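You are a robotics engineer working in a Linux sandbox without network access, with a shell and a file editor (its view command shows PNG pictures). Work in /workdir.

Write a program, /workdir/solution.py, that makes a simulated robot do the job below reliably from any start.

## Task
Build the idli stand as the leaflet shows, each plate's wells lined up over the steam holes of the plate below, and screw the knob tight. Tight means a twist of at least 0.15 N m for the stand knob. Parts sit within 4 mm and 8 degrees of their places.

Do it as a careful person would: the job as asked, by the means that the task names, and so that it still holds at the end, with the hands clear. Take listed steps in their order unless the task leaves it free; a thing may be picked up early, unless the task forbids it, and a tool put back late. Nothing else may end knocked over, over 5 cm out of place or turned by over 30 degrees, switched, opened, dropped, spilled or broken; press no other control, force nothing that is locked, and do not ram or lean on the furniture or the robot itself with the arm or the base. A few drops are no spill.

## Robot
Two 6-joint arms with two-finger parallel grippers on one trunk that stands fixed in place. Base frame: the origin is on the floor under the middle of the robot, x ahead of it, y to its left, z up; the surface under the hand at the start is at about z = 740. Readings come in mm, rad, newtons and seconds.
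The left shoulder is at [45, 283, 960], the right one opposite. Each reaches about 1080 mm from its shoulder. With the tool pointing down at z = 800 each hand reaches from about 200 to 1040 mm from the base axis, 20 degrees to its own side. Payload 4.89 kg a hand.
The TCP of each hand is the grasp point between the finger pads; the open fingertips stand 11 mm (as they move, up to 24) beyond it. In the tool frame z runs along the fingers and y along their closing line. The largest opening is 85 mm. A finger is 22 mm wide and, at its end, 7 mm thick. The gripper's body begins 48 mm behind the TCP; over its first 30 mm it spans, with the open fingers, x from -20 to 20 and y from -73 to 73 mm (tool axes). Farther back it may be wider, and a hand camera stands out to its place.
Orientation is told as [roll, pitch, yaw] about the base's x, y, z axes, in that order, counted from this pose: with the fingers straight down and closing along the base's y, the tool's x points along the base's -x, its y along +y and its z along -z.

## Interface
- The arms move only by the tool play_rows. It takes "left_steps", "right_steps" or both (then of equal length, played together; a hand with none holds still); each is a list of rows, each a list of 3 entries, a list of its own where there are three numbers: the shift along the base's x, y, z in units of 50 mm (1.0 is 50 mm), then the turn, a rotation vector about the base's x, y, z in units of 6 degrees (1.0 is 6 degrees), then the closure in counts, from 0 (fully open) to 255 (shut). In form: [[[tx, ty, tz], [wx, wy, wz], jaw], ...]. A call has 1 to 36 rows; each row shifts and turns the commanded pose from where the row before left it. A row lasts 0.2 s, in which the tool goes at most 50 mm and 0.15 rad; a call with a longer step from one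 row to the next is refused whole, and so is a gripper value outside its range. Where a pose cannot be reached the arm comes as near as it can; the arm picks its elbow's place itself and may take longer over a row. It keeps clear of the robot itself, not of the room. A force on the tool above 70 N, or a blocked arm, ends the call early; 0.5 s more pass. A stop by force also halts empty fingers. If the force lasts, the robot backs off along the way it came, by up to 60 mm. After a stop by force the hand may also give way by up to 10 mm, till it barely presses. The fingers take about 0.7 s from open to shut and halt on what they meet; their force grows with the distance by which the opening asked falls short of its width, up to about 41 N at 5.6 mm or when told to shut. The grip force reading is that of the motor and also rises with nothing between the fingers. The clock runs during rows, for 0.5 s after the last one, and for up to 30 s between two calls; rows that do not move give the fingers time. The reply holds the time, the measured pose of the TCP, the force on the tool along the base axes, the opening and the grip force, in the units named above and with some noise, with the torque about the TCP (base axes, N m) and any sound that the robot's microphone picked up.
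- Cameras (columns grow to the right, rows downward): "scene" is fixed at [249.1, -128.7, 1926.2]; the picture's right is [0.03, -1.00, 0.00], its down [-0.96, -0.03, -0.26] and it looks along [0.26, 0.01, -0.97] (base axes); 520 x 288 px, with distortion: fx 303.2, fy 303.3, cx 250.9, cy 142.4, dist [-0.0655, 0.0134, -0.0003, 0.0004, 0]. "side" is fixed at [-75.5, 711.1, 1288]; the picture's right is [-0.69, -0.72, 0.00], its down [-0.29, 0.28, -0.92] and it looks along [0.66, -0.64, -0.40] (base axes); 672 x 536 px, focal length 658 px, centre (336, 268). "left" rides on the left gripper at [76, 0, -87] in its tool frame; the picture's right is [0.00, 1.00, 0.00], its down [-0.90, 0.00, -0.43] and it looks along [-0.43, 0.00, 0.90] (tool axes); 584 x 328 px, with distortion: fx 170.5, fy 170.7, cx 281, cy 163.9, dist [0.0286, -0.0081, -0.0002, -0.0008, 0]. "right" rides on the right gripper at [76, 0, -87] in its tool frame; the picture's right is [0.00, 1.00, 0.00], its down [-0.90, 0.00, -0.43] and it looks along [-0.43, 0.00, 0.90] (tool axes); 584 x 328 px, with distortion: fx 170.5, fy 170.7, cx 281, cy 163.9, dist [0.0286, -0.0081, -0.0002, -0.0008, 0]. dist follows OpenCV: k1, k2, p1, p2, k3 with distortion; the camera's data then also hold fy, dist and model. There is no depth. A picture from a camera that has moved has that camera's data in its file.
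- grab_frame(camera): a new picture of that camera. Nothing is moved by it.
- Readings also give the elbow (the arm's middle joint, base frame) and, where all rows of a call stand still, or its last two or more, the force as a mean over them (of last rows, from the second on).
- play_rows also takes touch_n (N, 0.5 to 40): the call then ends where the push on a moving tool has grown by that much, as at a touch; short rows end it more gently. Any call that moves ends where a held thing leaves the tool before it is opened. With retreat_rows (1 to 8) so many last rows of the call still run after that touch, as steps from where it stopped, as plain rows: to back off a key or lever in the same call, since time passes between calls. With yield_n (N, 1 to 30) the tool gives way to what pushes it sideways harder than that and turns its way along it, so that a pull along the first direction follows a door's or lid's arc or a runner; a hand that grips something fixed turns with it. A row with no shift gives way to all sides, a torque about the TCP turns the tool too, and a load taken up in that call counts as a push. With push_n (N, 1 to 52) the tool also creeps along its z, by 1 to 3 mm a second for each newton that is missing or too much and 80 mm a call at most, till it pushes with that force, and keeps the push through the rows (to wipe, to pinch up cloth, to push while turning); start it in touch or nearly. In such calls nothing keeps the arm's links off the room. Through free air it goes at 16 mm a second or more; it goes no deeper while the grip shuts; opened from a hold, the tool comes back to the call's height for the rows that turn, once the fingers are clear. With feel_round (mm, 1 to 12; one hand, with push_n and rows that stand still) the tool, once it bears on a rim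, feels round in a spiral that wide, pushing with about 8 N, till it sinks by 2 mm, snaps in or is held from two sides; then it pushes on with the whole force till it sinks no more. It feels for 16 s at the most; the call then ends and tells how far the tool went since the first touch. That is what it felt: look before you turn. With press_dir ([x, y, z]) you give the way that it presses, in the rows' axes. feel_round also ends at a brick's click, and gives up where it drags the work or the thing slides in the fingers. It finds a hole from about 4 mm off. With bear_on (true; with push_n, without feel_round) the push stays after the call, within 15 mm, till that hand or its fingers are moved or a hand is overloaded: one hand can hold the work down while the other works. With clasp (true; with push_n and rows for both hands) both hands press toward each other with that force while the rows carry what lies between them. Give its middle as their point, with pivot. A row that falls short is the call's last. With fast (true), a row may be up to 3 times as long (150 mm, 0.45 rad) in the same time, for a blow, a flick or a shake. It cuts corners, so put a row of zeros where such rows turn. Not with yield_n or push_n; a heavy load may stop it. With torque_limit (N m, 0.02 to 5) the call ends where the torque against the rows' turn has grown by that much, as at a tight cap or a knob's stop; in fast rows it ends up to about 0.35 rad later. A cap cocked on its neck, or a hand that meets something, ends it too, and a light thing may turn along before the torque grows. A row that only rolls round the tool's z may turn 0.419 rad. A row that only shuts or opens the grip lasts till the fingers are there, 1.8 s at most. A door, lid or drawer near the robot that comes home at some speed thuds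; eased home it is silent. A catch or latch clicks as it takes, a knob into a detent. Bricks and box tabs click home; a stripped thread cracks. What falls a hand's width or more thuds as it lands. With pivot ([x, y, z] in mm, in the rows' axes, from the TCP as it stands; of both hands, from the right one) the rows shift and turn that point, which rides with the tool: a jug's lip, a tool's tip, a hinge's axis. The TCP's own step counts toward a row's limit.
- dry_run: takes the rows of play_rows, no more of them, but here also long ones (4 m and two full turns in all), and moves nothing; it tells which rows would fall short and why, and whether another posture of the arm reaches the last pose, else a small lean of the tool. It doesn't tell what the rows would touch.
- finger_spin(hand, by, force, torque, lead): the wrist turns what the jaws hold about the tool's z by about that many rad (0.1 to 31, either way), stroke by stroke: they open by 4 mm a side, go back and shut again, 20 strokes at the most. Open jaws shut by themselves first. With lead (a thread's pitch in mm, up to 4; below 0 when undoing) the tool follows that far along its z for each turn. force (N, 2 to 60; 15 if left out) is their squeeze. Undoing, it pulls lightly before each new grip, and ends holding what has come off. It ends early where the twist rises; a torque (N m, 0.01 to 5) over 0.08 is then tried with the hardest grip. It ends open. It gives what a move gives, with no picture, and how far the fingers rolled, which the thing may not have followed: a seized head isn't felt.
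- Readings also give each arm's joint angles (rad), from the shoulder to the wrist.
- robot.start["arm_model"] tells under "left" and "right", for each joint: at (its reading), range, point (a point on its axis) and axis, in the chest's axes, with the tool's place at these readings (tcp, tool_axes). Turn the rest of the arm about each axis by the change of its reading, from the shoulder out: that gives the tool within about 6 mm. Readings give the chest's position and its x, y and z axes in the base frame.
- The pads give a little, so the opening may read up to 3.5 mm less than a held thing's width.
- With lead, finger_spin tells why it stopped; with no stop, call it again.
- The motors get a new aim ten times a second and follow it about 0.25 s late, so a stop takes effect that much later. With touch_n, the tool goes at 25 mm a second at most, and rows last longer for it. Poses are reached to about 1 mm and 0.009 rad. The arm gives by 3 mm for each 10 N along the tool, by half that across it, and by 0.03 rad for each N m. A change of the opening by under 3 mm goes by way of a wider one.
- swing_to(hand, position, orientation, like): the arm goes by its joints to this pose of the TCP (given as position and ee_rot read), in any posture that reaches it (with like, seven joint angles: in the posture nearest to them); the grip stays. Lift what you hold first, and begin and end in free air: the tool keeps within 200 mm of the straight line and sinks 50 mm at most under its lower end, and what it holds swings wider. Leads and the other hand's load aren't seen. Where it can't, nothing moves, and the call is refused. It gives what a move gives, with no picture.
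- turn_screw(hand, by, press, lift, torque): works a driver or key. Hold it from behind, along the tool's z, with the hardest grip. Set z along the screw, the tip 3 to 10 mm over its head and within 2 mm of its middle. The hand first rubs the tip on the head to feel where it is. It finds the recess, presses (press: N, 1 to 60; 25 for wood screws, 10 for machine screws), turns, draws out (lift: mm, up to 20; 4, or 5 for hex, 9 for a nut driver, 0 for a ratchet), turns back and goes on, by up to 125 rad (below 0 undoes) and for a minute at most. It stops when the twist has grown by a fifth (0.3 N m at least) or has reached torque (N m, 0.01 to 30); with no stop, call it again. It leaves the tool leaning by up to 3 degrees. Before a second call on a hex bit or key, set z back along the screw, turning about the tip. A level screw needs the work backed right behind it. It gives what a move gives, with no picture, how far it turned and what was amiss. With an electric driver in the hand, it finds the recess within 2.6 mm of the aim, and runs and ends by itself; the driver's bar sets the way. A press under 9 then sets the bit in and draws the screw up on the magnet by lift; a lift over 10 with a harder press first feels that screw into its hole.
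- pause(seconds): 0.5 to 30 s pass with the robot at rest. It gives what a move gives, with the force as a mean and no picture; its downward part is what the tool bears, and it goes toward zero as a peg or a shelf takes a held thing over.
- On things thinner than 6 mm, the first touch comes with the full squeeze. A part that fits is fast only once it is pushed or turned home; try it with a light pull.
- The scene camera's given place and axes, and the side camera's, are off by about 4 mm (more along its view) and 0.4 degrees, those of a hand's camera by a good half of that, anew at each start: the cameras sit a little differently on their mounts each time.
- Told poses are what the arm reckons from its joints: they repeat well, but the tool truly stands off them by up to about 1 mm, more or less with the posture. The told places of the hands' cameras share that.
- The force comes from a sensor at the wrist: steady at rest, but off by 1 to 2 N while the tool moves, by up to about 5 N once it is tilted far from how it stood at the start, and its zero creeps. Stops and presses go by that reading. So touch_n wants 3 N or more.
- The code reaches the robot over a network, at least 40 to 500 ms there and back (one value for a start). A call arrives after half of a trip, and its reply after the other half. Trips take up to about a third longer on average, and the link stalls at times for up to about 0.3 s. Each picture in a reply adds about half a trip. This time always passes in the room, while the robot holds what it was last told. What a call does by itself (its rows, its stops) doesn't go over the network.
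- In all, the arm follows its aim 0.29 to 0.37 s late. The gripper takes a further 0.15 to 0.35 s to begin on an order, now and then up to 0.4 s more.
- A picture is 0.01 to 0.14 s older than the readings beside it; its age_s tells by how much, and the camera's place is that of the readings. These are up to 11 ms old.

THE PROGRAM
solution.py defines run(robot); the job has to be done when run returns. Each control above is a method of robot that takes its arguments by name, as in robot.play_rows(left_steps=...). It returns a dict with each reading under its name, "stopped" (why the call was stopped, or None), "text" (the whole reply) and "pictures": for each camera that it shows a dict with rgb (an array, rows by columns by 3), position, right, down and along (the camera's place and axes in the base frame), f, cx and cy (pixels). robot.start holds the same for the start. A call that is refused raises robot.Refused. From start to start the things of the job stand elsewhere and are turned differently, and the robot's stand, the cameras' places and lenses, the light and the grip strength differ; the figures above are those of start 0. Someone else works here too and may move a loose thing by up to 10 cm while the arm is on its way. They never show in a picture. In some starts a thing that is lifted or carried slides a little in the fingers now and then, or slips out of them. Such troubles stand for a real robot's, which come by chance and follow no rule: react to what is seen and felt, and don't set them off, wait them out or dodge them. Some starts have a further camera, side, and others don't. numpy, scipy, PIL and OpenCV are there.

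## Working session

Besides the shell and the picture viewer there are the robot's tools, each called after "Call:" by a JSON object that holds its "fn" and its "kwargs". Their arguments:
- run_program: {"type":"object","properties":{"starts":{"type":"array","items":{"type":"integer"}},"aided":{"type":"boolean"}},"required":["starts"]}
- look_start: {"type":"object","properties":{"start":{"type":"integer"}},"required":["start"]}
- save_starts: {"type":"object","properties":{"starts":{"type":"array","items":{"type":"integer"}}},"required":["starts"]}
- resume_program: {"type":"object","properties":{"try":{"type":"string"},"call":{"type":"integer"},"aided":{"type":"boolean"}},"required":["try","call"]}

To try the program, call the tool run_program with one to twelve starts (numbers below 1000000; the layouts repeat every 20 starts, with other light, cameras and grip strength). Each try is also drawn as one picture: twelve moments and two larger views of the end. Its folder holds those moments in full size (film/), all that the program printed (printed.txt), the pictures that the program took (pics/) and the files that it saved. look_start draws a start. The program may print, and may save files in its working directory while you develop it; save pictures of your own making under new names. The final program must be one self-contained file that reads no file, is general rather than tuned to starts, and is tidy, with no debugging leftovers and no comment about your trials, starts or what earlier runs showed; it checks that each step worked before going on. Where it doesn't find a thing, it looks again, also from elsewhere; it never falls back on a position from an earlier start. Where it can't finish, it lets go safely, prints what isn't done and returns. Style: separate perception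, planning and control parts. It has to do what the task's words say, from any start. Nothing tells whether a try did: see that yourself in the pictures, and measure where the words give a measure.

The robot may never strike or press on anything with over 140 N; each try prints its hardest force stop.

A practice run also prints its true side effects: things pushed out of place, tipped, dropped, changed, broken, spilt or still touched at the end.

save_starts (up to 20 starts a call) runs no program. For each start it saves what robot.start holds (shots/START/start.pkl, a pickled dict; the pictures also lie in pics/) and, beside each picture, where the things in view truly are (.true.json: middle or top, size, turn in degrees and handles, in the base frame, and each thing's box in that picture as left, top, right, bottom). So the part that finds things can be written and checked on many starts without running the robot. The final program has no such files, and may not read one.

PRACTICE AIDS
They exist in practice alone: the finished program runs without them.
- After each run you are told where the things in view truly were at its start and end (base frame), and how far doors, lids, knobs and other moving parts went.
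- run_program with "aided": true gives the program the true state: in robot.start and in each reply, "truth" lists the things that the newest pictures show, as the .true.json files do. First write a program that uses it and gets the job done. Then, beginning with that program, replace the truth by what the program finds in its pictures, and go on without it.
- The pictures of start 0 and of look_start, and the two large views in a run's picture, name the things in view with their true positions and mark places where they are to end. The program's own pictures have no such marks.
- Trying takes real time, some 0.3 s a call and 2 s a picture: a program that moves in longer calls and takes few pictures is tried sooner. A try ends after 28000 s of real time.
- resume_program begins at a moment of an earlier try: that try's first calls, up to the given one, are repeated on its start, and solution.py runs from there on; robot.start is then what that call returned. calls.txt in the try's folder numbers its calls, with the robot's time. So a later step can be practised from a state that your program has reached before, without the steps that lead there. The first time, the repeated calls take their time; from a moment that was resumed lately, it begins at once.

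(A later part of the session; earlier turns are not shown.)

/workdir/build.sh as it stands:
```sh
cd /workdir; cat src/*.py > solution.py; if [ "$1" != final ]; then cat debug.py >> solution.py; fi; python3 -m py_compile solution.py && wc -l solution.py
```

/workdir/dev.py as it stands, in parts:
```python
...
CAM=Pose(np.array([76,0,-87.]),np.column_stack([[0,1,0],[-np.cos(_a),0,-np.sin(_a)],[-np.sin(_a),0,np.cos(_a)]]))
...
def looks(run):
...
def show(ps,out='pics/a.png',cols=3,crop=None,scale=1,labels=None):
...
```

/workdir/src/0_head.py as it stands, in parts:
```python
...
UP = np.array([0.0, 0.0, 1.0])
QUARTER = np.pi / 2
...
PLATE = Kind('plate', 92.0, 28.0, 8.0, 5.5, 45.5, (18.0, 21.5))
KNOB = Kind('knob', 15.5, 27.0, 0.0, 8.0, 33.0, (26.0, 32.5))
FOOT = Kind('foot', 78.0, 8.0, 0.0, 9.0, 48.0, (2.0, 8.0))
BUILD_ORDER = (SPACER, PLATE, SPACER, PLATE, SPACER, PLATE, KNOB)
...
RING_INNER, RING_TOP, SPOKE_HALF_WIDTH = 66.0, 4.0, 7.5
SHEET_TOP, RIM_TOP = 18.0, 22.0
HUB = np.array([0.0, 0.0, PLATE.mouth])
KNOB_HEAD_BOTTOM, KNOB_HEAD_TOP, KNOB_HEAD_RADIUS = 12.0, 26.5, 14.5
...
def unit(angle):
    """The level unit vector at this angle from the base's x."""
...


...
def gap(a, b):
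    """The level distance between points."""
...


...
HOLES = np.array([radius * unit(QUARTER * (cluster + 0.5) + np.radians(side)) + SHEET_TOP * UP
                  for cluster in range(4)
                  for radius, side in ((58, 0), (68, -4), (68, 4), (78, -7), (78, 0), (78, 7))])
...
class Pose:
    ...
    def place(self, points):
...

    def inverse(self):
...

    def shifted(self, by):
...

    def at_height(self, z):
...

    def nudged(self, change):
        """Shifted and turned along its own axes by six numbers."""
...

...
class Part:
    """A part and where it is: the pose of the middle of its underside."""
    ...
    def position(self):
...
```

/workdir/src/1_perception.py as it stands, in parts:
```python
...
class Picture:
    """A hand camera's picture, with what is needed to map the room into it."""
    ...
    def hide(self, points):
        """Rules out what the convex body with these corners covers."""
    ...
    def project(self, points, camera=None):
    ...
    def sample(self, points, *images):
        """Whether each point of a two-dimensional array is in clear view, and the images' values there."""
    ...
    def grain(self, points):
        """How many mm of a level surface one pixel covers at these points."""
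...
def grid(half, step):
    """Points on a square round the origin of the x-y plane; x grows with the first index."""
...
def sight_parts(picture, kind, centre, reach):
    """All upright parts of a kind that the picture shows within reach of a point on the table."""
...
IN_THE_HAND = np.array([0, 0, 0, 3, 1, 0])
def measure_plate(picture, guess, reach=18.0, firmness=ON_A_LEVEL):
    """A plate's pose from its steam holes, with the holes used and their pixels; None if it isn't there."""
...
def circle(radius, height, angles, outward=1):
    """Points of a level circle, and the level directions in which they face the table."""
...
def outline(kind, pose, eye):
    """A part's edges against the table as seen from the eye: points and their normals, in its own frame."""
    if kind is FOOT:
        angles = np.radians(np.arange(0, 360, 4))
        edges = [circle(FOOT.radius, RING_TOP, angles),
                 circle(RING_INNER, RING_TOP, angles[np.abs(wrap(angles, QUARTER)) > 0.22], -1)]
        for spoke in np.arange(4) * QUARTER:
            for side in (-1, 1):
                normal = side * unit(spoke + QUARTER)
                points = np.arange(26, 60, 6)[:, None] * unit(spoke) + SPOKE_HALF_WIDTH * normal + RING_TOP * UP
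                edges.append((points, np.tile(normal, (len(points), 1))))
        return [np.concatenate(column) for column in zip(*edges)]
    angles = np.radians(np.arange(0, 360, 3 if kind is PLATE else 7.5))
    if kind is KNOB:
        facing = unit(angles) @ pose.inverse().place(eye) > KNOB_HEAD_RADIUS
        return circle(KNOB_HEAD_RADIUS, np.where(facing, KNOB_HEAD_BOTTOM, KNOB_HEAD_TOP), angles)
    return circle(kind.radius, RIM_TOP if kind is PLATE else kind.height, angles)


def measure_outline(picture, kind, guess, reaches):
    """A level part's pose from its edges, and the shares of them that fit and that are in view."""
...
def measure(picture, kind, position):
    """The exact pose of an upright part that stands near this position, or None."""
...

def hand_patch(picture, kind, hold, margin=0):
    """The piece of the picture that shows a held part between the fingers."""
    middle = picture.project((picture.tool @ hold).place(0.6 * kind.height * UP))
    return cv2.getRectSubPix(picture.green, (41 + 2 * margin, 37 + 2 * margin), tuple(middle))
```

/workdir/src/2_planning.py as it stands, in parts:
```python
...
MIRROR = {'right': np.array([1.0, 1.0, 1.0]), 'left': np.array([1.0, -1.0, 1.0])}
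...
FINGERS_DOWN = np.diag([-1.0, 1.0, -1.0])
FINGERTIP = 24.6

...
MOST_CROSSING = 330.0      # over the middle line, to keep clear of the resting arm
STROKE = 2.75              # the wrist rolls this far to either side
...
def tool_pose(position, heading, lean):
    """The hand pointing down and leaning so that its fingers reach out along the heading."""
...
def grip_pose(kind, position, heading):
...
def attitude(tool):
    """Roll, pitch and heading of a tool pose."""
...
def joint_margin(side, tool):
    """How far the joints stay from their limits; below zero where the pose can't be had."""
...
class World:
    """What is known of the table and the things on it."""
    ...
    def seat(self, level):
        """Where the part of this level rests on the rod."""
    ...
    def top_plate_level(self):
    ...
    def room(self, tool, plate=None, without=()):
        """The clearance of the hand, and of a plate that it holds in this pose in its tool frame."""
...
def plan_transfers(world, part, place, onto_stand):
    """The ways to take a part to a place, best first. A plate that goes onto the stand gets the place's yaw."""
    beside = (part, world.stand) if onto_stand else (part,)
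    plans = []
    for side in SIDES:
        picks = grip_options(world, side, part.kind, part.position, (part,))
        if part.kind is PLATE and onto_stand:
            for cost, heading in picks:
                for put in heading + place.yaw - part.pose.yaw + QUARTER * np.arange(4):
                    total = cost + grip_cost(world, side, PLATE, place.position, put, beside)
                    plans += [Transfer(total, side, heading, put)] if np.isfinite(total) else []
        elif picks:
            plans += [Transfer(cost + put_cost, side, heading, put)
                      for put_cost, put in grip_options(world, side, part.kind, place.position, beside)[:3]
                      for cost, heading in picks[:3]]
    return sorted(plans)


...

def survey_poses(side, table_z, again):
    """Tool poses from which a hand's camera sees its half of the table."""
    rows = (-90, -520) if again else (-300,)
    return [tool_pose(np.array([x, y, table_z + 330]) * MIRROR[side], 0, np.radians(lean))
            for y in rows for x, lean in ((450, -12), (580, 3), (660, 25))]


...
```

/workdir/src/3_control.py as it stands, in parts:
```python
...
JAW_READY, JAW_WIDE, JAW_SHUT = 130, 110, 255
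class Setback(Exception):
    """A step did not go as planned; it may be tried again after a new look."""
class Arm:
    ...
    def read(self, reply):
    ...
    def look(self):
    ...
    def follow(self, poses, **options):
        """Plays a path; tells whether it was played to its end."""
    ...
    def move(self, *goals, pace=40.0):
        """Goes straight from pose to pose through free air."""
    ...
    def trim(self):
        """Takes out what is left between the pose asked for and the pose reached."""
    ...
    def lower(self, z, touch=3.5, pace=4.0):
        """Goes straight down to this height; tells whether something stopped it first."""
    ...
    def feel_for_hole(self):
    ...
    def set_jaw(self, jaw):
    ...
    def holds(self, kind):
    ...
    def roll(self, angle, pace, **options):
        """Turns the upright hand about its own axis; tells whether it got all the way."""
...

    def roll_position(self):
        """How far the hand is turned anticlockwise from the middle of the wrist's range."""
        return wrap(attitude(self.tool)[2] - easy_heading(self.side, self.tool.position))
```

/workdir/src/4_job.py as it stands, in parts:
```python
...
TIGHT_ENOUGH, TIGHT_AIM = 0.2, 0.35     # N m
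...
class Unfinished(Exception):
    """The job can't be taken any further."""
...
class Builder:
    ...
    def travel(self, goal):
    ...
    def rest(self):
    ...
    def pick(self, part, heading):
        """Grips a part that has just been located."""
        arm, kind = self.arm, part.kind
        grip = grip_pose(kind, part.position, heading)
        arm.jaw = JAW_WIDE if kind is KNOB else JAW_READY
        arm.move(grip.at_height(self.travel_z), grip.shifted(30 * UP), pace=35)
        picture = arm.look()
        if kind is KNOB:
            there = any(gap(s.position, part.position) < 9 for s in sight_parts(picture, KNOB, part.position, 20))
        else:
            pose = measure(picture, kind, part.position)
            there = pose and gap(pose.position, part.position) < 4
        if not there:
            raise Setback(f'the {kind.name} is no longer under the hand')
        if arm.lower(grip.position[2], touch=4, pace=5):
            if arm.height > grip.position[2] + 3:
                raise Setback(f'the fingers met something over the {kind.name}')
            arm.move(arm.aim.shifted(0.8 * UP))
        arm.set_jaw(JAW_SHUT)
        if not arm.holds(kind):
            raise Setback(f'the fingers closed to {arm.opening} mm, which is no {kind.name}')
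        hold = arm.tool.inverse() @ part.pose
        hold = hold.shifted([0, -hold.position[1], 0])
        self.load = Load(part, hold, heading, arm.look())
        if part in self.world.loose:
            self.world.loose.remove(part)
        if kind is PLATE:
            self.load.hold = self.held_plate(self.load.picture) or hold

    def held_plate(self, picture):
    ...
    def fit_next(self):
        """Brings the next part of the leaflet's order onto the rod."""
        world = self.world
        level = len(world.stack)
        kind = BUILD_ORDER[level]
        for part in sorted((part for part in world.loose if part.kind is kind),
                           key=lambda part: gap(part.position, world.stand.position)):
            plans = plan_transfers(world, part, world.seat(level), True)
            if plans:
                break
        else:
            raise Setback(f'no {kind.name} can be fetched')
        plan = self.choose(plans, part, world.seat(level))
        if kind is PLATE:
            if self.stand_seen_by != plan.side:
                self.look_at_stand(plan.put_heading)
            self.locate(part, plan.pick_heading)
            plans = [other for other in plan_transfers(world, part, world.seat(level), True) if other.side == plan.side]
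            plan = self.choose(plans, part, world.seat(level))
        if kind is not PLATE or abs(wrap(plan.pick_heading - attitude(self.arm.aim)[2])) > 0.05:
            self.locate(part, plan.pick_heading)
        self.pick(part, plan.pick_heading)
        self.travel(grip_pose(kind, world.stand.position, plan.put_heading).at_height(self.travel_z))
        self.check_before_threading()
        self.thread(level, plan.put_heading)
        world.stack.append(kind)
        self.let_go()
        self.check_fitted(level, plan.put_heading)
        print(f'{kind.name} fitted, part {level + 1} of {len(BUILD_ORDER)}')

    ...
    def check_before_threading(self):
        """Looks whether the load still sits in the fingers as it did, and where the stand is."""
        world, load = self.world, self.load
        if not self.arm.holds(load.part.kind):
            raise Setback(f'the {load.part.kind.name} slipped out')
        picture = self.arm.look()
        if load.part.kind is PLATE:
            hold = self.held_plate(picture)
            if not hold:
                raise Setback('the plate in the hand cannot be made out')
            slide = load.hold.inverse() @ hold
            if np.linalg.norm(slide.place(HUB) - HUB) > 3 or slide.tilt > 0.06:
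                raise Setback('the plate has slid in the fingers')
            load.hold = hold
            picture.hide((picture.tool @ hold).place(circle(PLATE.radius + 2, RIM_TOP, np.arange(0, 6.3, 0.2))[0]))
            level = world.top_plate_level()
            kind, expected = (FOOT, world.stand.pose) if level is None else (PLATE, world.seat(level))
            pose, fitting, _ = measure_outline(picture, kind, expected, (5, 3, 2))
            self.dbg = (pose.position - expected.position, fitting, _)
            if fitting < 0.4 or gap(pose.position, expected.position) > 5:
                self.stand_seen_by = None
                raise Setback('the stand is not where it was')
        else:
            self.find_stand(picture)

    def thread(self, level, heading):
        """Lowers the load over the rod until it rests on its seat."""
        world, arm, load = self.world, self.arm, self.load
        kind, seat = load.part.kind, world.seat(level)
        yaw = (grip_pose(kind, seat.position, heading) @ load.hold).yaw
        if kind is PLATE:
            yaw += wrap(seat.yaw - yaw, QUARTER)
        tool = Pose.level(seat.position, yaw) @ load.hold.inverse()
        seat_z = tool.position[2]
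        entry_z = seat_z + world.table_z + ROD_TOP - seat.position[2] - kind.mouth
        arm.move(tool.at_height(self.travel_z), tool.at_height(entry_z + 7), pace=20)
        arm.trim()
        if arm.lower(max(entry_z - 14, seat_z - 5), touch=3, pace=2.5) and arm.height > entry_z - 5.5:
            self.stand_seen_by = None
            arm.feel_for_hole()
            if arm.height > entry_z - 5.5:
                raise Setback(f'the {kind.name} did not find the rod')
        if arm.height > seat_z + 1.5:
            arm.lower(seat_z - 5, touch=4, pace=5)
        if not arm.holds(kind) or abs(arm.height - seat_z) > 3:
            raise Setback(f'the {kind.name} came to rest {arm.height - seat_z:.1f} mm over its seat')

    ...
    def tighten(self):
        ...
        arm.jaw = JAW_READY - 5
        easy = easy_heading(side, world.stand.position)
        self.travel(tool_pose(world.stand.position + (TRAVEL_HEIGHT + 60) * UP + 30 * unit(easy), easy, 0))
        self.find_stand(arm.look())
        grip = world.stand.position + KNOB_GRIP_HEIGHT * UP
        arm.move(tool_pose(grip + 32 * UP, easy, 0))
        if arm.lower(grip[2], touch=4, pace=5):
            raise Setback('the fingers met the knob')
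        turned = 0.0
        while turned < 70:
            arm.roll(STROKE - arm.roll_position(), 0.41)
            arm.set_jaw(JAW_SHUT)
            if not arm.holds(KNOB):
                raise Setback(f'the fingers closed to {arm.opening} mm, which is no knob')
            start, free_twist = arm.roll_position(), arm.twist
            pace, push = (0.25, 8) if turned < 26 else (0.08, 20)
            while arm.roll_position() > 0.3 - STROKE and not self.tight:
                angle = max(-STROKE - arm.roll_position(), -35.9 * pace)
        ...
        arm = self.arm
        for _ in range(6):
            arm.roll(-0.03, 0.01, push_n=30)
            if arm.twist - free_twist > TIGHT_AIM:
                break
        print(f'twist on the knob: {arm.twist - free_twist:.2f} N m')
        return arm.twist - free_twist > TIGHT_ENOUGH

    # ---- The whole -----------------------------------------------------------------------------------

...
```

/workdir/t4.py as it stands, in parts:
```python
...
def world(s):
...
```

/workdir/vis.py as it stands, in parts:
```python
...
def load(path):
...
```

View /workdir/pics/a.png

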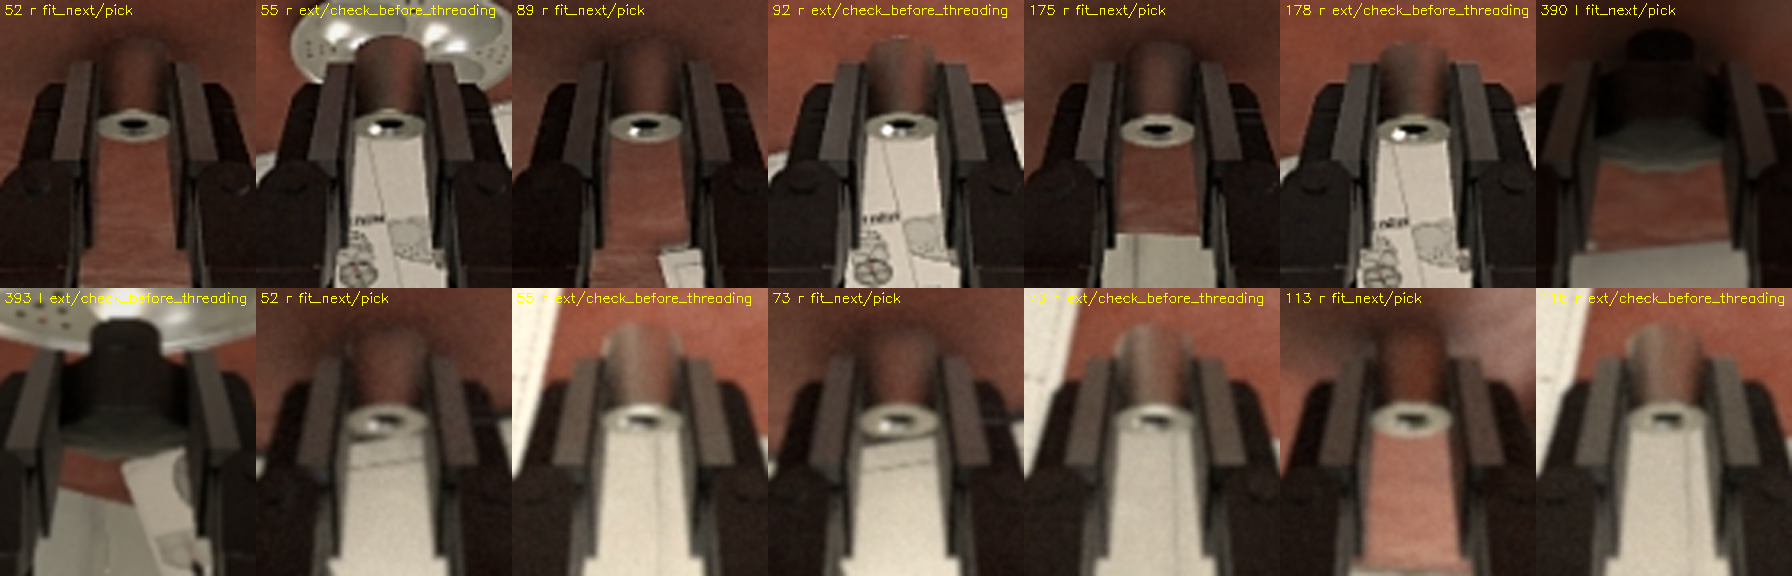

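```bash
cd /workdir && python3 - <<'E'
import re
s=open('src/1_perception.py').read()
s=s.replace("angles = np.radians(np.arange(0, 360, 3 if kind is PLATE else 7.5))","angles = np.radians(np.arange(0, 360, 1 if kind is PLATE else 7.5))")
open('src/1_perception.py','w').write(s)
E
cat > t6.py <<'E'
from dev import *
ps=[]
for run in sys.argv[1:]:
  for i,p in enumerate(looks(run)):
    d=p.d
    if d['tag'].endswith('check_before_threading') and d['load'][0]=='plate':
        w=World(table_z=d['table'],stand=Part(FOOT,Pose.level(*d['stand'])),stack=list(BUILD_ORDER[:d['level']]))
        hold=Pose(*d['load'][1:])
        f=measure_plate(p,p.tool@hold,reach=8,firmness=IN_THE_HAND)
        p.hide((p.tool @ hold).place(circle(PLATE.radius + 2, RIM_TOP, np.arange(0, 6.3, 0.2))[0]))
        level=w.top_plate_level()
        kind, expected = (FOOT, w.stand.pose) if level is None else (PLATE, w.seat(level))
        pose, fitting, seen = measure_outline(p, kind, expected, (5, 3, 2))
        print(run,i,d['level'],len(f[1]) if f else None,pose.position-expected.position,round(fitting,2),round(seen,2))
        im=p.data['rgb'][:,:,::-1].copy(); im[p.clear==0]//=2
        for q in p.project(expected.place(outline(kind,expected,p.camera.position)[0]))[::4]: cv2.circle(im,tuple(np.rint(q).astype(int)),0,(0,255,0),-1)
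        p.im=im; ps.append(p)
show([ps[i] for i in (0,1,4,-1,-8,13)],cols=3)
E
python3 t6.py 012_start20 012_start22
```

```text
012_start20 24 1 12 [0.11 0.15 0.  ] 1.0 0.23
012_start20 36 3 10 [-0.33  0.37  0.  ] 1.0 0.11
012_start20 41 3 11 [-0.34 -0.02  0.  ] 1.0 0.12
012_start20 46 3 11 [-0.29  0.27  0.  ] 1.0 0.13
012_start20 57 5 12 [ 0.22 -0.15  0.  ] 1.0 0.08
012_start20 62 5 12 [-0.38  0.1   0.  ] 1.0 0.11
012_start20 67 5 12 [-0.81  0.06  0.  ] 1.0 0.11
012_start20 72 5 12 [ 0.04 -0.24  0.  ] 1.0 0.11
012_start20 77 5 12 [-0.4   0.04  0.  ] 1.0 0.11
012_start20 82 5 12 [-0.83  0.4   0.  ] 1.0 0.11
012_start20 87 5 12 [-0.54  0.35  0.  ] 1.0 0.11
012_start20 92 5 12 [-1.02  0.3   0.  ] 1.0 0.14
012_start22 29 1 10 [0.05 0.36 0.  ] 1.0 0.15
012_start22 39 3 13 [0. 0. 0.] 0.0 0.02
012_start22 44 3 13 [-0.04 -0.06  0.  ] 1.0 0.06
012_start22 49 3 14 [0.49 0.16 0.  ] 1.0 0.05
012_start22 54 3 12 [0. 0. 0.] 0.0 0.01
012_start22 59 3 14 [0. 0. 0.] 0.0 0.03
012_start22 64 3 13 [0. 0. 0.] 0.0 0.02
012_start22 69 3 13 [0. 0. 0.] 0.0 0.02
012_start22 74 3 14 [0. 0. 0.] 0.0 0.03
012_start22 79 3 13 [0. 0. 0.] 0.0 0.02
012_start22 84 3 13 [0. 0. 0.] 0.0 0.02
012_start22 89 3 11 [0. 0. 0.] 0.0 0.03
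012_start22 94 3 11 [0. 0. 0.] 0.0 0.02
012_start22 99 3 11 [ 0.32 -0.09  0.  ] 1.0 0.08
012_start22 104 3 13 [0. 0. 0.] 0.0 0.01
012_start22 109 3 13 [0. 0. 0.] 0.0 0.03
012_start22 114 3 12 [0. 0. 0.] 0.0 0.02
012_start22 119 3 14 [ 0.37 -0.37  0.  ] 1.0 0.05
012_start22 124 3 11 [0. 0. 0.] 0.0 0.03
012_start22 129 3 12 [0. 0. 0.] 0.0 0.02
012_start22 134 3 11 [0. 0. 0.] 0.0 0.02
012_start22 139 3 12 [0. 0. 0.] 0.0 0.03
012_start22 144 3 12 [-0.45 -0.2   0.  ] 1.0 0.06
012_start22 149 3 13 [0. 0. 0.] 0.0 0.02
012_start22 154 3 13 [0. 0. 0.] 0.0 0.03
012_start22 159 3 12 [ 0.03 -0.54  0.  ] 1.0 0.06
```

View /workdir/pics/a.png

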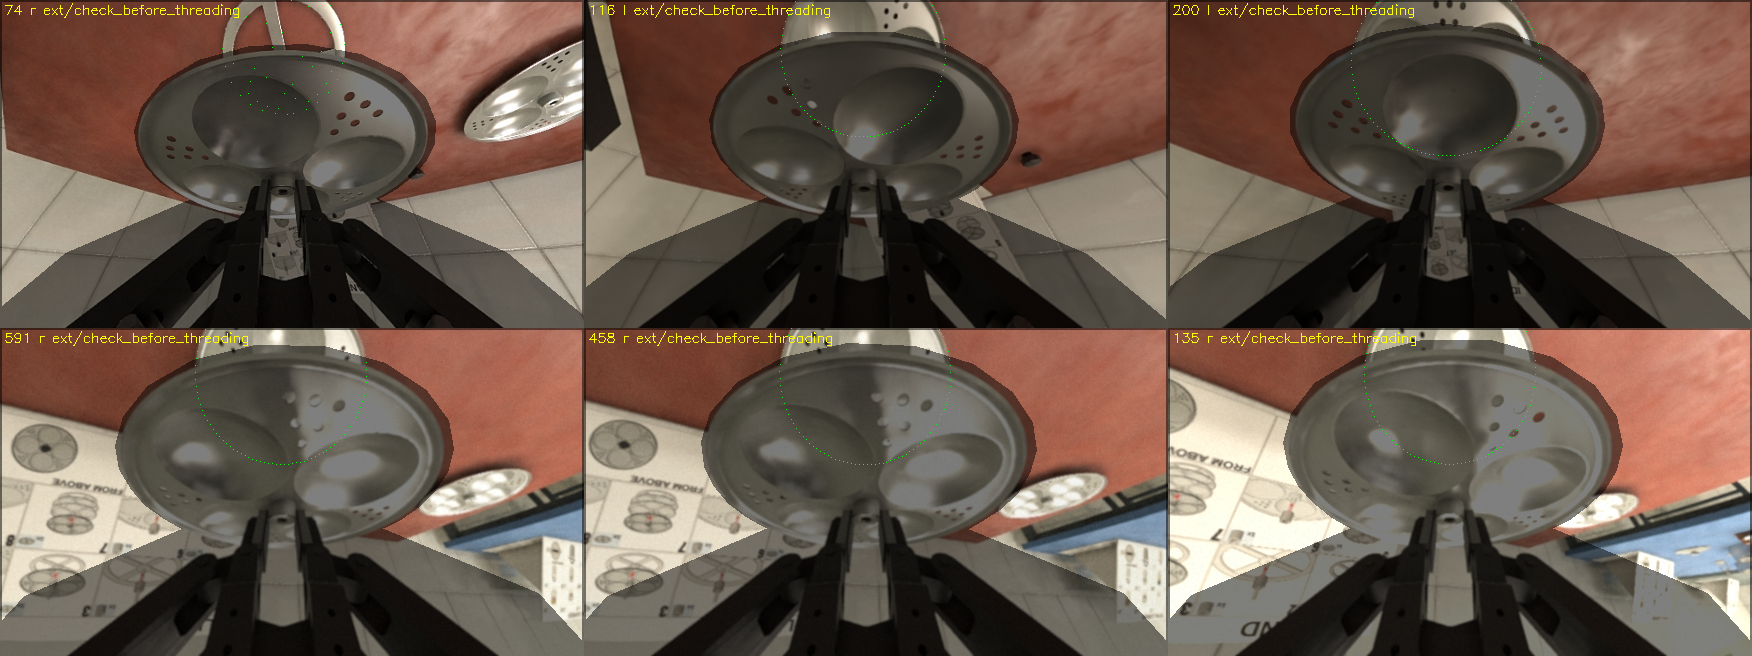

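```bash
cd /workdir && cat > t7.py <<'E'
from dev import *
p0=looks('012_start22')[39]
for level,kind,z in ((0,FOOT,0),(1,PLATE,20),(3,PLATE,60)):
  for rise in (0,50):
    print(kind.name,z,'rise',rise)
    for f in (-80,-40,0,40):
        row=''
        for l in (100,130,160,190,220):
            tool=grip_pose(PLATE,np.array([f,l,740.]),0).at_height(940+rise)
            hold=grip_pose(PLATE,np.zeros(3),0).inverse()
            d=dict(p0.data); c=tool@CAM; d.update(position=c.position,right=c.axes[:,0],down=c.axes[:,1],along=c.axes[:,2])
            p=Picture(d,tool,20,np.zeros(6))
            p.hide((tool@hold).place(circle(PLATE.radius + 2, RIM_TOP, np.arange(0, 6.3, 0.2))[0]))
            pts=(HOLES if kind is PLATE else outline(FOOT,None,None)[0])+(0,0,740+z)
            row+=f' l{l}: {p.sample(pts[None])[0].mean():.2f} g{np.median(p.grain(pts)):.1f}'
        print('  f',f,row)
E
python3 t7.py
```

```text
foot 0 rise 0
  f -80  l100: 0.00 g1.9 l130: 0.00 g1.9 l160: 0.08 g1.9 l190: 0.22 g1.9 l220: 0.34 g1.9
  f -40  l100: 0.17 g1.6 l130: 0.25 g1.6 l160: 0.33 g1.6 l190: 0.45 g1.6 l220: 0.53 g1.6
  f 0  l100: 0.32 g1.3 l130: 0.38 g1.3 l160: 0.43 g1.3 l190: 0.52 g1.3 l220: 0.63 g1.3
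  f 40  l100: 0.26 g1.0 l130: 0.31 g1.0 l160: 0.37 g1.0 l190: 0.45 g1.0 l220: 0.55 g1.0
foot 0 rise 50
  f -80  l100: 0.00 g2.0 l130: 0.06 g2.0 l160: 0.15 g2.0 l190: 0.23 g2.0 l220: 0.32 g2.0
  f -40  l100: 0.26 g1.7 l130: 0.32 g1.7 l160: 0.38 g1.7 l190: 0.46 g1.7 l220: 0.53 g1.7
  f 0  l100: 0.30 g1.4 l130: 0.36 g1.4 l160: 0.41 g1.4 l190: 0.47 g1.4 l220: 0.55 g1.4
  f 40  l100: 0.29 g1.2 l130: 0.34 g1.2 l160: 0.40 g1.2 l190: 0.46 g1.2 l220: 0.53 g1.2
plate 20 rise 0
  f -80  l100: 0.00 g1.9 l130: 0.00 g1.9 l160: 0.21 g1.9 l190: 0.25 g1.9 l220: 0.29 g1.9
  f -40  l100: 0.17 g1.6 l130: 0.25 g1.6 l160: 0.25 g1.6 l190: 0.38 g1.6 l220: 0.75 g1.6
  f 0  l100: 0.50 g1.3 l130: 0.50 g1.3 l160: 0.50 g1.3 l190: 0.75 g1.3 l220: 0.62 g1.3
  f 40  l100: 0.00 g1.0 l130: 0.12 g1.0 l160: 0.25 g1.0 l190: 0.25 g1.0 l220: 0.33 g1.0
plate 20 rise 50
  f -80  l100: 0.00 g2.0 l130: 0.00 g2.0 l160: 0.21 g2.0 l190: 0.25 g2.0 l220: 0.25 g2.0
  f -40  l100: 0.25 g1.6 l130: 0.29 g1.6 l160: 0.33 g1.6 l190: 0.50 g1.6 l220: 0.54 g1.6
  f 0  l100: 0.42 g1.4 l130: 0.42 g1.4 l160: 0.42 g1.4 l190: 0.58 g1.4 l220: 0.67 g1.4
  f 40  l100: 0.00 g1.1 l130: 0.21 g1.1 l160: 0.25 g1.1 l190: 0.29 g1.1 l220: 0.38 g1.1
plate 60 rise 0
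  f -80  l100: 0.00 g1.9 l130: 0.00 g1.9 l160: 0.25 g1.9 l190: 0.38 g1.9 l220: 0.50 g1.9
  f -40  l100: 0.12 g1.5 l130: 0.25 g1.5 l160: 0.25 g1.5 l190: 0.54 g1.5 l220: 0.75 g1.5
  f 0  l100: 0.29 g1.2 l130: 0.38 g1.2 l160: 0.67 g1.2 l190: 0.54 g1.2 l220: 0.50 g1.2
  f 40  l100: 0.00 g0.9 l130: 0.21 g0.9 l160: 0.25 g0.9 l190: 0.25 g0.9 l220: 0.38 g0.9
plate 60 rise 50
  f -80  l100: 0.00 g1.9 l130: 0.00 g1.9 l160: 0.21 g1.9 l190: 0.25 g1.9 l220: 0.25 g1.9
  f -40  l100: 0.17 g1.6 l130: 0.25 g1.6 l160: 0.25 g1.6 l190: 0.38 g1.6 l220: 0.71 g1.6
  f 0  l100: 0.50 g1.3 l130: 0.50 g1.3 l160: 0.50 g1.3 l190: 0.75 g1.3 l220: 0.67 g1.3
  f 40  l100: 0.00 g1.0 l130: 0.17 g1.0 l160: 0.25 g1.0 l190: 0.25 g1.0 l220: 0.33 g1.0
```

```bash
cd /workdir && grep -n "TRUE" runs/012_start20/log.txt | head -24 | cut -c1-200; sed -n '/fit_next/,$p' runs/012_start20/log.txt | head -60 | cut -c1-220; nproc; free -g
```

```text
28: 47   80.9     = spacer[ 450.7 -372.5  739.2]y0.0  TRUE [452.0, -372.0, 750.0] y-176.0 t0
34: 52   87.3     = hold [ 8.5  0.  31.7] at [ 451.8 -372.1  739.2] y-0.0 t0.0  TRUE [452.0, -372.0, 750.0] y-178.0 t0 
38: 55   91.8      = foot[ 420.1 -176.1  739.2]y-24.8  TRUE [421.0, -176.0, 811.0] y-25.0 t0
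39: 55   91.8     = hold [ 8.5  0.  31.7] at [ 419.5 -173.8  907.2] y44.0 t0.1  TRUE [420.0, -174.0, 918.0] y-134.0 t0 
48: 62  106.7      = foot[ 420.1 -176.1  739.2]y-24.8  TRUE [421.0, -176.0, 811.0] y-25.0 t0
49: 62  106.7     = 0.009690918532075425  TRUE [421.0, -177.0, 758.0] y-135.0 t0
53: 65  110.3     = plate[ 651.9 -282.4  739.2]y14.1  TRUE [653.0, -282.0, 754.0] y-76.0 t0
59: 71  116.5     = hold [17.3  0.2 41.8] at [ 651.9 -282.5  739.6] y16.2 t0.1  TRUE [653.0, -282.0, 754.0] y-74.0 t0 
62: 74  121.2     = hold [16.7 -1.  41.4] at [ 419.5 -177.4  895.7] y-22.4 t0.6  TRUE [421.0, -177.0, 910.0] y-113.0 t1 (array([0.1, 0.2, 0. ]), np.float64(1.0), np.float64(0.24257425742574257))
71: 81  134.9      = foot[ 420.3 -176.   739.2]y-24.9  TRUE [421.0, -176.0, 811.0] y-25.0 t0
72: 81  134.9     = -0.1147724475489859  TRUE [421.0, -176.0, 774.0] y-115.0 t0
76: 84  138.6     = spacer[ 626.2 -498.1  739.2]y0.0  TRUE [627.0, -497.0, 750.0] y119.0 t0
82: 89  144.5     = hold [ 7.8  0.  32.6] at [ 626.7 -497.4  739.2] y0.0 t0.0  TRUE [627.0, -497.0, 750.0] y119.0 t0 
86: 92  149.8      = foot[ 420.3 -176.   739.2]y-24.9  TRUE [421.0, -176.0, 811.0] y-25.0 t0
87: 92  149.8     = hold [ 7.8  0.  32.6] at [ 420.6 -175.8  906.6] y7.1 t0.3  TRUE [421.0, -176.0, 918.0] y126.0 t0 
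96: 99  162.7      = foot[ 420.4 -175.9  739.2]y-24.9  TRUE [421.0, -176.0, 811.0] y-25.0 t0
97: 99  162.7     = -0.040635479989474255  TRUE [421.0, -176.0, 798.0] y126.0 t0
101:103  171.3     = foot[ 422.  -175.   739.2]y-25.0  TRUE [421.0, -176.0, 811.0] y-25.0 t0
104:105  174.5     = plate[688.2  99.8 739.2]y-37.8  TRUE [688.0, 98.0, 754.0] y-128.0 t0
107:108  176.3     = plate[688.4  99.7 739.2]y-37.8  TRUE [688.0, 98.0, 754.0] y-128.0 t0
113:113  182.3     = hold [18.6  1.4 42.5] at [688.9 100.7 738.9] y-36.4 t0.1  TRUE [688.0, 99.0, 754.0] y-127.0 t0 
126:124  202.4     = foot[ 422.  -174.6  739.2]y-25.0  TRUE [421.0, -176.0, 811.0] y-25.0 t0
129:126  205.5     = plate[688.8 100.4 739.2]y-35.7  TRUE [688.0, 99.0, 754.0] y-126.0 t0
135:132  211.7     = hold [18.   1.2 42.5] at [688.5 100.8 738.9] y-35.3 t0.1  TRUE [688.0, 99.0, 754.0] y-125.0 t0 
 44   73.4  fit_next r
 45   73.4   locate r spacer[ 451.1 -370.4  739.2]y0.0 -1.27
 47   80.9    pic 16
 47   80.9     = spacer[ 450.7 -372.5  739.2]y0.0  TRUE [452.0, -372.0, 750.0] y-176.0 t0
 47   80.9   pick r spacer[ 450.7 -372.5  739.2]y0.0 -1.27
 49   83.2    pic 17
 50   85.3    . r 6 {'touch_n': 4} [449.4, -364.0, 771.0] F [2.1, -0.8, 1.9] Mz -0.13 o 41.6 q6 1.34  
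 51   87.3    . r 1  [449.3, -364.0, 770.9] F [2.1, -0.4, 1.9] Mz -0.13 o 17.3 q6 1.339  
 52   87.3    pic 18
 52   87.3     = hold [ 8.5  0.  31.7] at [ 451.8 -372.1  739.2] y-0.0 t0.0  TRUE [452.0, -372.0, 750.0] y-178.0 t0 
 54   91.8   check_before_threading r
 55   91.8    pic 19
 55   91.8    find_stand r ..
 55   91.8      = foot[ 420.1 -176.1  739.2]y-24.8  TRUE [421.0, -176.0, 811.0] y-25.0 t0
 55   91.8     = hold [ 8.5  0.  31.7] at [ 419.5 -173.8  907.2] y44.0 t0.1  TRUE [420.0, -174.0, 918.0] y-134.0 t0 
 55   91.8   thread r 0 -0.50
 58   97.1    . r 9 {'touch_n': 3} [413.0, -171.8, 899.1] F [0.9, -0.7, 1.3] Mz -0.01 o 17.3 q6 0.976  
 59  103.0    . r 25 {'touch_n': 4} [413.5, -172.5, 779.1] F [2.2, -1.0, 1.1] Mz -0.03 o 17.3 q6 0.974 stopped in row 25 (right hand): the force on the tool changed by as much as was asked; the commanded pose now lies on
 59  103.0   let_go r
 60  104.5    . r 1  [413.5, -172.4, 779.1] F [2.2, -0.3, 1.2] Mz -0.08 o 42.5 q6 0.984  
 61  106.7   check_fitted r 0 -0.50
 62  106.7    pic 20
 62  106.7    find_stand r ..
 62  106.7      = foot[ 420.1 -176.1  739.2]y-24.8  TRUE [421.0, -176.0, 811.0] y-25.0 t0
 62  106.7     = 0.009690918532075425  TRUE [421.0, -177.0, 758.0] y-135.0 t0
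 62  106.7  fit_next r
 63  106.7   locate r plate[ 651.9 -282.3  739.2]y14.1 0.01
 65  110.3    pic 21
 65  110.3     = plate[ 651.9 -282.4  739.2]y14.1  TRUE [653.0, -282.0, 754.0] y-76.0 t0
 66  110.3   pick r plate[ 651.9 -282.4  739.2]y14.1 0.01
 68  112.7    pic 22
 69  114.9    . r 6 {'touch_n': 4} [645.7, -282.8, 784.7] F [1.5, -0.5, 0.2] Mz 0.03 o 42.5 q6 0.003  
 70  116.5    . r 1  [645.8, -282.8, 784.5] F [1.5, 0.0, 0.6] Mz -0.03 o 19.3 q6 0.005  
 71  116.5    pic 23
 71  116.5     = hold [17.3  0.2 41.8] at [ 651.9 -282.5  739.6] y16.2 t0.1  TRUE [653.0, -282.0, 754.0] y-74.0 t0 
 73  121.2   check_before_threading r
 74  121.2    pic 24
 74  121.2     = hold [16.7 -1.  41.4] at [ 419.5 -177.4  895.7] y-22.4 t0.6  TRUE [421.0, -177.0, 910.0] y-113.0 t1 (array([0.1, 0.2, 0. ]), np.float64(1.0), np.float64(0.24257425742574257))
 74  121.2   thread r 1 -0.67
 77  126.6    . r 9 {'touch_n': 3} [416.7, -171.2, 903.3] F [1.4, -1.0, 0.5] Mz -0.01 o 19.3 q6 1.253  
 78  131.6    . r 21 {'touch_n': 4} [416.5, -171.4, 804.7] F [1.5, -0.8, 2.3] Mz -0.05 o 19.3 q6 1.253 stopped in row 21 (right hand): the force on the tool changed by as much as was asked; the commanded pose now lies on
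 78  131.6   let_go r
 79  133.0    . r 1  [416.4, -171.4, 804.6] F [1.4, -0.7, 1.9] Mz -0.04 o 41.6 q6 1.253  
 80  134.9   check_fitted r 1 -0.67
 81  134.9    pic 25
 81  134.9    find_stand r ..
 81  134.9      = foot[ 420.3 -176.   739.2]y-24.9  TRUE [421.0, -176.0, 811.0] y-25.0 t0
 81  134.9     = -0.1147724475489859  TRUE [421.0, -176.0, 774.0] y-115.0 t0
 81  134.9  fit_next r
 82  134.9   locate r spacer[ 626.4 -494.2  739.2]y0.0 -0.63
 84  138.6    pic 26
 84  138.6     = spacer[ 626.2 -498.1  739.2]y0.0  TRUE [627.0, -497.0, 750.0] y119.0 t0
 84  138.6   pick r spacer[ 626.2 -498.1  739.2]y0.0 -0.63
 86  140.8    pic 27
 87  143.0    . r 6 {'touch_n': 4} [618.8, -492.1, 771.4] F [1.8, -0.6, 0.8] Mz -0.06 o 41.6 q6 0.288  
 88  144.5    . r 1  [618.8, -492.0, 771.3] F [2.3, -0.6, 1.0] Mz -0.08 o 18.0 q6 0.288  
 89  144.5    pic 28
 89  144.5     = hold [ 7.8  0.  32.6] at [ 626.7 -497.4  739.2] y0.0 t0.0  TRUE [627.0, -497.0, 750.0] y119.0 t0 
 91  149.8   check_before_threading r
 92  149.8    pic 29
2
               total        used        free      shared  buff/cache   available
Mem:               3           0           3           0           0           3
Swap:              0           0           0
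```

```bash
cd /workdir && cat > t8.py <<'E'
from dev import *
L=looks('012_start20'); ps=[]
for i,p in enumerate(L):
    if p.d['tag'].endswith('pick') and p.d['level']==6 and p.d['opening']>35:
        h=attitude(p.tool)[2]; pos=np.r_[(p.tool.position+8*unit(h))[:2],p.d['table']]
        points = pos + 20*UP + np.array([-24,-9,0,9,24])[:,None,None]*unit(h+QUARTER) + grid(2,1).reshape(1,-1,3)
        print(i,picture_red:=p.sample(points,p.red)[1].mean(1))
        im=p.data['rgb'][:,:,::-1].copy(); im=np.clip(im*1.6,0,255).astype(np.uint8)
        for q in p.project(points.mean(1)): cv2.circle(im,tuple(np.rint(q).astype(int)),0,(0,255,0),-1)
        p.im=im; ps.append(p)
show(ps[:3],cols=3,crop=(200,80,360,240),scale=3)
E
python3 t8.py
```

```text
95 [73.76 31.55 35.04 35.84 79.77]
97 [77.78 34.93 36.97 36.17 84.35]
99 [76.17 33.17 37.92 37.3  82.6 ]
101 [79.1  34.91 38.7  38.74 85.95]
103 [78.88 33.55 37.99 40.64 84.8 ]
105 [77.4  34.01 37.64 39.76 82.82]
107 [77.42 36.01 36.62 36.77 84.16]
```

View /workdir/pics/a.png

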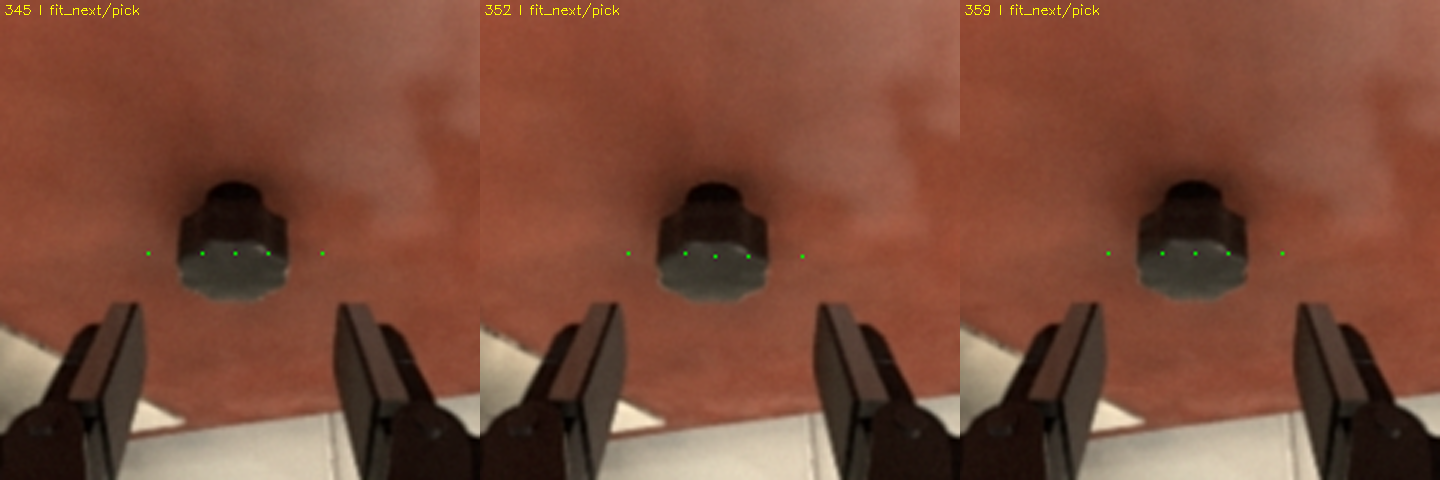

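```bash
cd /workdir && python3 - <<'E'
def sub(f,a,b):
    s=open(f).read(); assert s.count(a)==1,(f,a,s.count(a)); open(f,'w').write(s.replace(a,b))
H,P,L,C,J=['src/'+n for n in ('0_head.py','1_perception.py','2_planning.py','3_control.py','4_job.py')]
sub(H,"SHEET_TOP, RIM_TOP = 18.0, 22.0","SHEET_TOP, RIM_TOP = 17.4, 22.0")
sub(L,"FINGERTIP = 24.6","FINGERTIP = 24.0")
s=open(P).read(); s=s[:s.index('def hand_patch')]+'''def stands_at(picture, part):
    """Whether a close picture shows a part just where it is thought to be."""
    if part.kind is not KNOB:
        pose = measure(picture, part.kind, part.position)
        return bool(pose) and gap(pose.position, part.position) < 5
    across = np.array([-24, -9, 0, 9, 24])[:, None, None] * picture.camera.axes[:, 0]
    points = part.position + KNOB_HEAD_TOP * UP + across + grid(2, 1).reshape(1, -1, 3)
    redness = picture.sample(points, picture.red - picture.green)[1].mean(1)
    return redness[1:4].max() < 0.4 * redness[[0, 4]].max() and redness[[0, 4]].min() > redness[1:4].max()
'''
open(P,'w').write(s)
sub(J,'''        picture = arm.look()
        if kind is KNOB:
            there = any(gap(s.position, part.position) < 9 for s in sight_parts(picture, KNOB, part.position, 20))
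        else:
            pose = measure(picture, kind, part.position)
            there = pose and gap(pose.position, part.position) < 4
        if not there:
''','''        if not stands_at(arm.look(), part):
''')
sub(J,'''        self.travel(grip_pose(kind, world.stand.position, plan.put_heading).at_height(self.travel_z))
        self.check_before_threading()
''','''        over = grip_pose(kind, world.stand.position, plan.put_heading).at_height(self.travel_z)
        self.travel(beside(world, plan.side, over, self.arm.aim, self.load.hold) if kind is PLATE else over)
        self.check_before_threading()
''')
sub(L,'''def survey_poses(''','''def beside(world, side, tool, coming_from, plate):
    """A pose next to this one, from which the camera sees what is under it past a held plate."""
    across = 110 * unit(attitude(tool)[2] + QUARTER)
    options = [pose for pose in (tool.shifted(across), tool.shifted(-across))
               if joint_margin(side, pose) > 0.05 and world.room(pose, plate) > 10
               and MIRROR[side][1] * pose.position[1] < MOST_CROSSING]
    return min(options, key=lambda pose: gap(pose.position, coming_from.position), default=tool)


def survey_poses(''')
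s=open(L).read().replace("    beside = (part, world.stand) if","    ignored = (part, world.stand) if").replace("put, beside)","put, ignored)").replace("place.position, beside)","place.position, ignored)"); open(L,'w').write(s)
sub(J,'''            hold = self.held_plate(picture)
            if not hold:
                raise Setback('the plate in the hand cannot be made out')
            slide = load.hold.inverse() @ hold
            if np.linalg.norm(slide.place(HUB) - HUB) > 3 or slide.tilt > 0.06:
                raise Setback('the plate has slid in the fingers')
            load.hold = hold
            picture.hide((picture.tool @ hold)''','''            hold = self.held_plate(picture)
            if not hold:
                raise Setback('the plate in the hand cannot be made out')
            slide = load.hold.inverse() @ hold
            if np.linalg.norm(slide.place(HUB) - HUB) > 3 or slide.tilt > 0.06:
                raise Setback('the plate has slid in the fingers')
            if np.linalg.norm(slide.place(HUB) - HUB) > 1.8 or abs(slide.yaw) > 0.03:
                load.hold = hold
            picture.hide((picture.tool @ hold)''')
sub(J,'''            pose, fitting, _ = measure_outline(picture, kind, expected, (5, 3, 2))
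            self.dbg = (pose.position - expected.position, fitting, _)
            if fitting < 0.4 or gap(pose.position, expected.position) > 5:
''','''            pose, fitting, seen = measure_outline(picture, kind, expected, (5, 3, 2))
            self.dbg = (slide.place(HUB) - HUB, pose.position - expected.position, round(fitting, 2), round(seen, 2))
            if seen > 0.1 and (fitting < 0.3 or gap(pose.position, expected.position) > 4):
''')
sub(J,'''        arm.move(tool.at_height(self.travel_z), tool.at_height(entry_z + 7), pace=20)
        arm.trim()
        if arm.lower(max(entry_z - 14, seat_z - 5), touch=3, pace=2.5) and arm.height > entry_z - 5.5:
            self.stand_seen_by = None
            arm.feel_for_hole()
            if arm.height > entry_z - 5.5:
                raise Setback(f'the {kind.name} did not find the rod')
        if arm.height > seat_z + 1.5:
            arm.lower(seat_z - 5, touch=4, pace=5)
        if not arm.holds(kind) or abs(arm.height - seat_z) > 3:
''','''        inside_z = entry_z - 5.5
        arm.move(tool.at_height(self.travel_z), tool.at_height(entry_z + 7), pace=25)
        arm.trim()
        arm.lower(max(entry_z - 14, seat_z - 5), touch=3, pace=2.5)
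        if inside_z < arm.height < entry_z + 4:
            arm.lower(inside_z - 4, touch=6, pace=1.5)
        if inside_z < arm.height < entry_z + 4:
            self.stand_seen_by = None
            arm.feel_for_hole()
        if arm.height > inside_z:
            raise Setback(f'the {kind.name} did not find the rod')
        for touch in (4, 6, 8):
            if arm.height > seat_z + 1.5:
                arm.lower(seat_z - 5, touch=touch, pace=5)
        if not arm.holds(kind) or not -3.5 < arm.height - seat_z < 6:
''')
s=open(J).read()
a=s.index('        turned = 0.0\n'); b=s.index('    # ---- The whole')
s=s[:a]+'''        turned, seated = 0.0, False
        while turned < 70:
            arm.roll(STROKE - arm.roll_position(), 0.41)
            arm.set_jaw(JAW_SHUT)
            if not arm.holds(KNOB):
                raise Setback(f'the fingers closed to {arm.opening} mm, which is no knob')
            start = arm.roll_position()
            if seated and self.draw_tight():
                arm.set_jaw(JAW_READY - 5)
                self.tight = True
                return self.rise()
            pace, push = (0.25, 8) if turned < 26 else (0.08, 20)
            seated = False
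            while arm.roll_position() > 0.3 - STROKE and not seated:
                angle = max(-STROKE - arm.roll_position(), -35.9 * pace)
                seated = not arm.roll(angle, pace, push_n=push, torque_limit=0.18)
            turned += start - arm.roll_position()
            arm.set_jaw(JAW_READY - 5)
            arm.aim = arm.tool
            arm.move(tool_pose([*arm.tool.position[:2], grip[2]], attitude(arm.tool)[2], 0))
        raise Unfinished('the knob turns without getting tight')

    def draw_tight(self):
        """Turns the seated knob on in small steps; tells whether it then holds the twist."""
        arm = self.arm
        free = arm.press(25)
        for _ in range(20):
            twist = arm.press(25, roll=-0.04) - free
            if twist > TIGHT_AIM:
                break
        print(f'twist on the knob: {twist:.2f} N m')
        return twist > TIGHT_ENOUGH

'''+s[b:]
open(J,'w').write(s)
sub(C,'''    def roll_position(self):''','''    def press(self, push, roll=0.0):
        """Pushes along the fingers, turns by a small angle and tells the twist that is then felt at rest."""
        end = self.aim.nudged([0, 0, 0, 0, 0, -roll])
        self.follow([self.aim.nudged([0, 0, 0, 0, 0, -roll / 2]), end, end, end, end], push_n=push)
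        return self.twist

    def roll_position(self):''')
E
sh build.sh
```

```text
1442 solution.py
```

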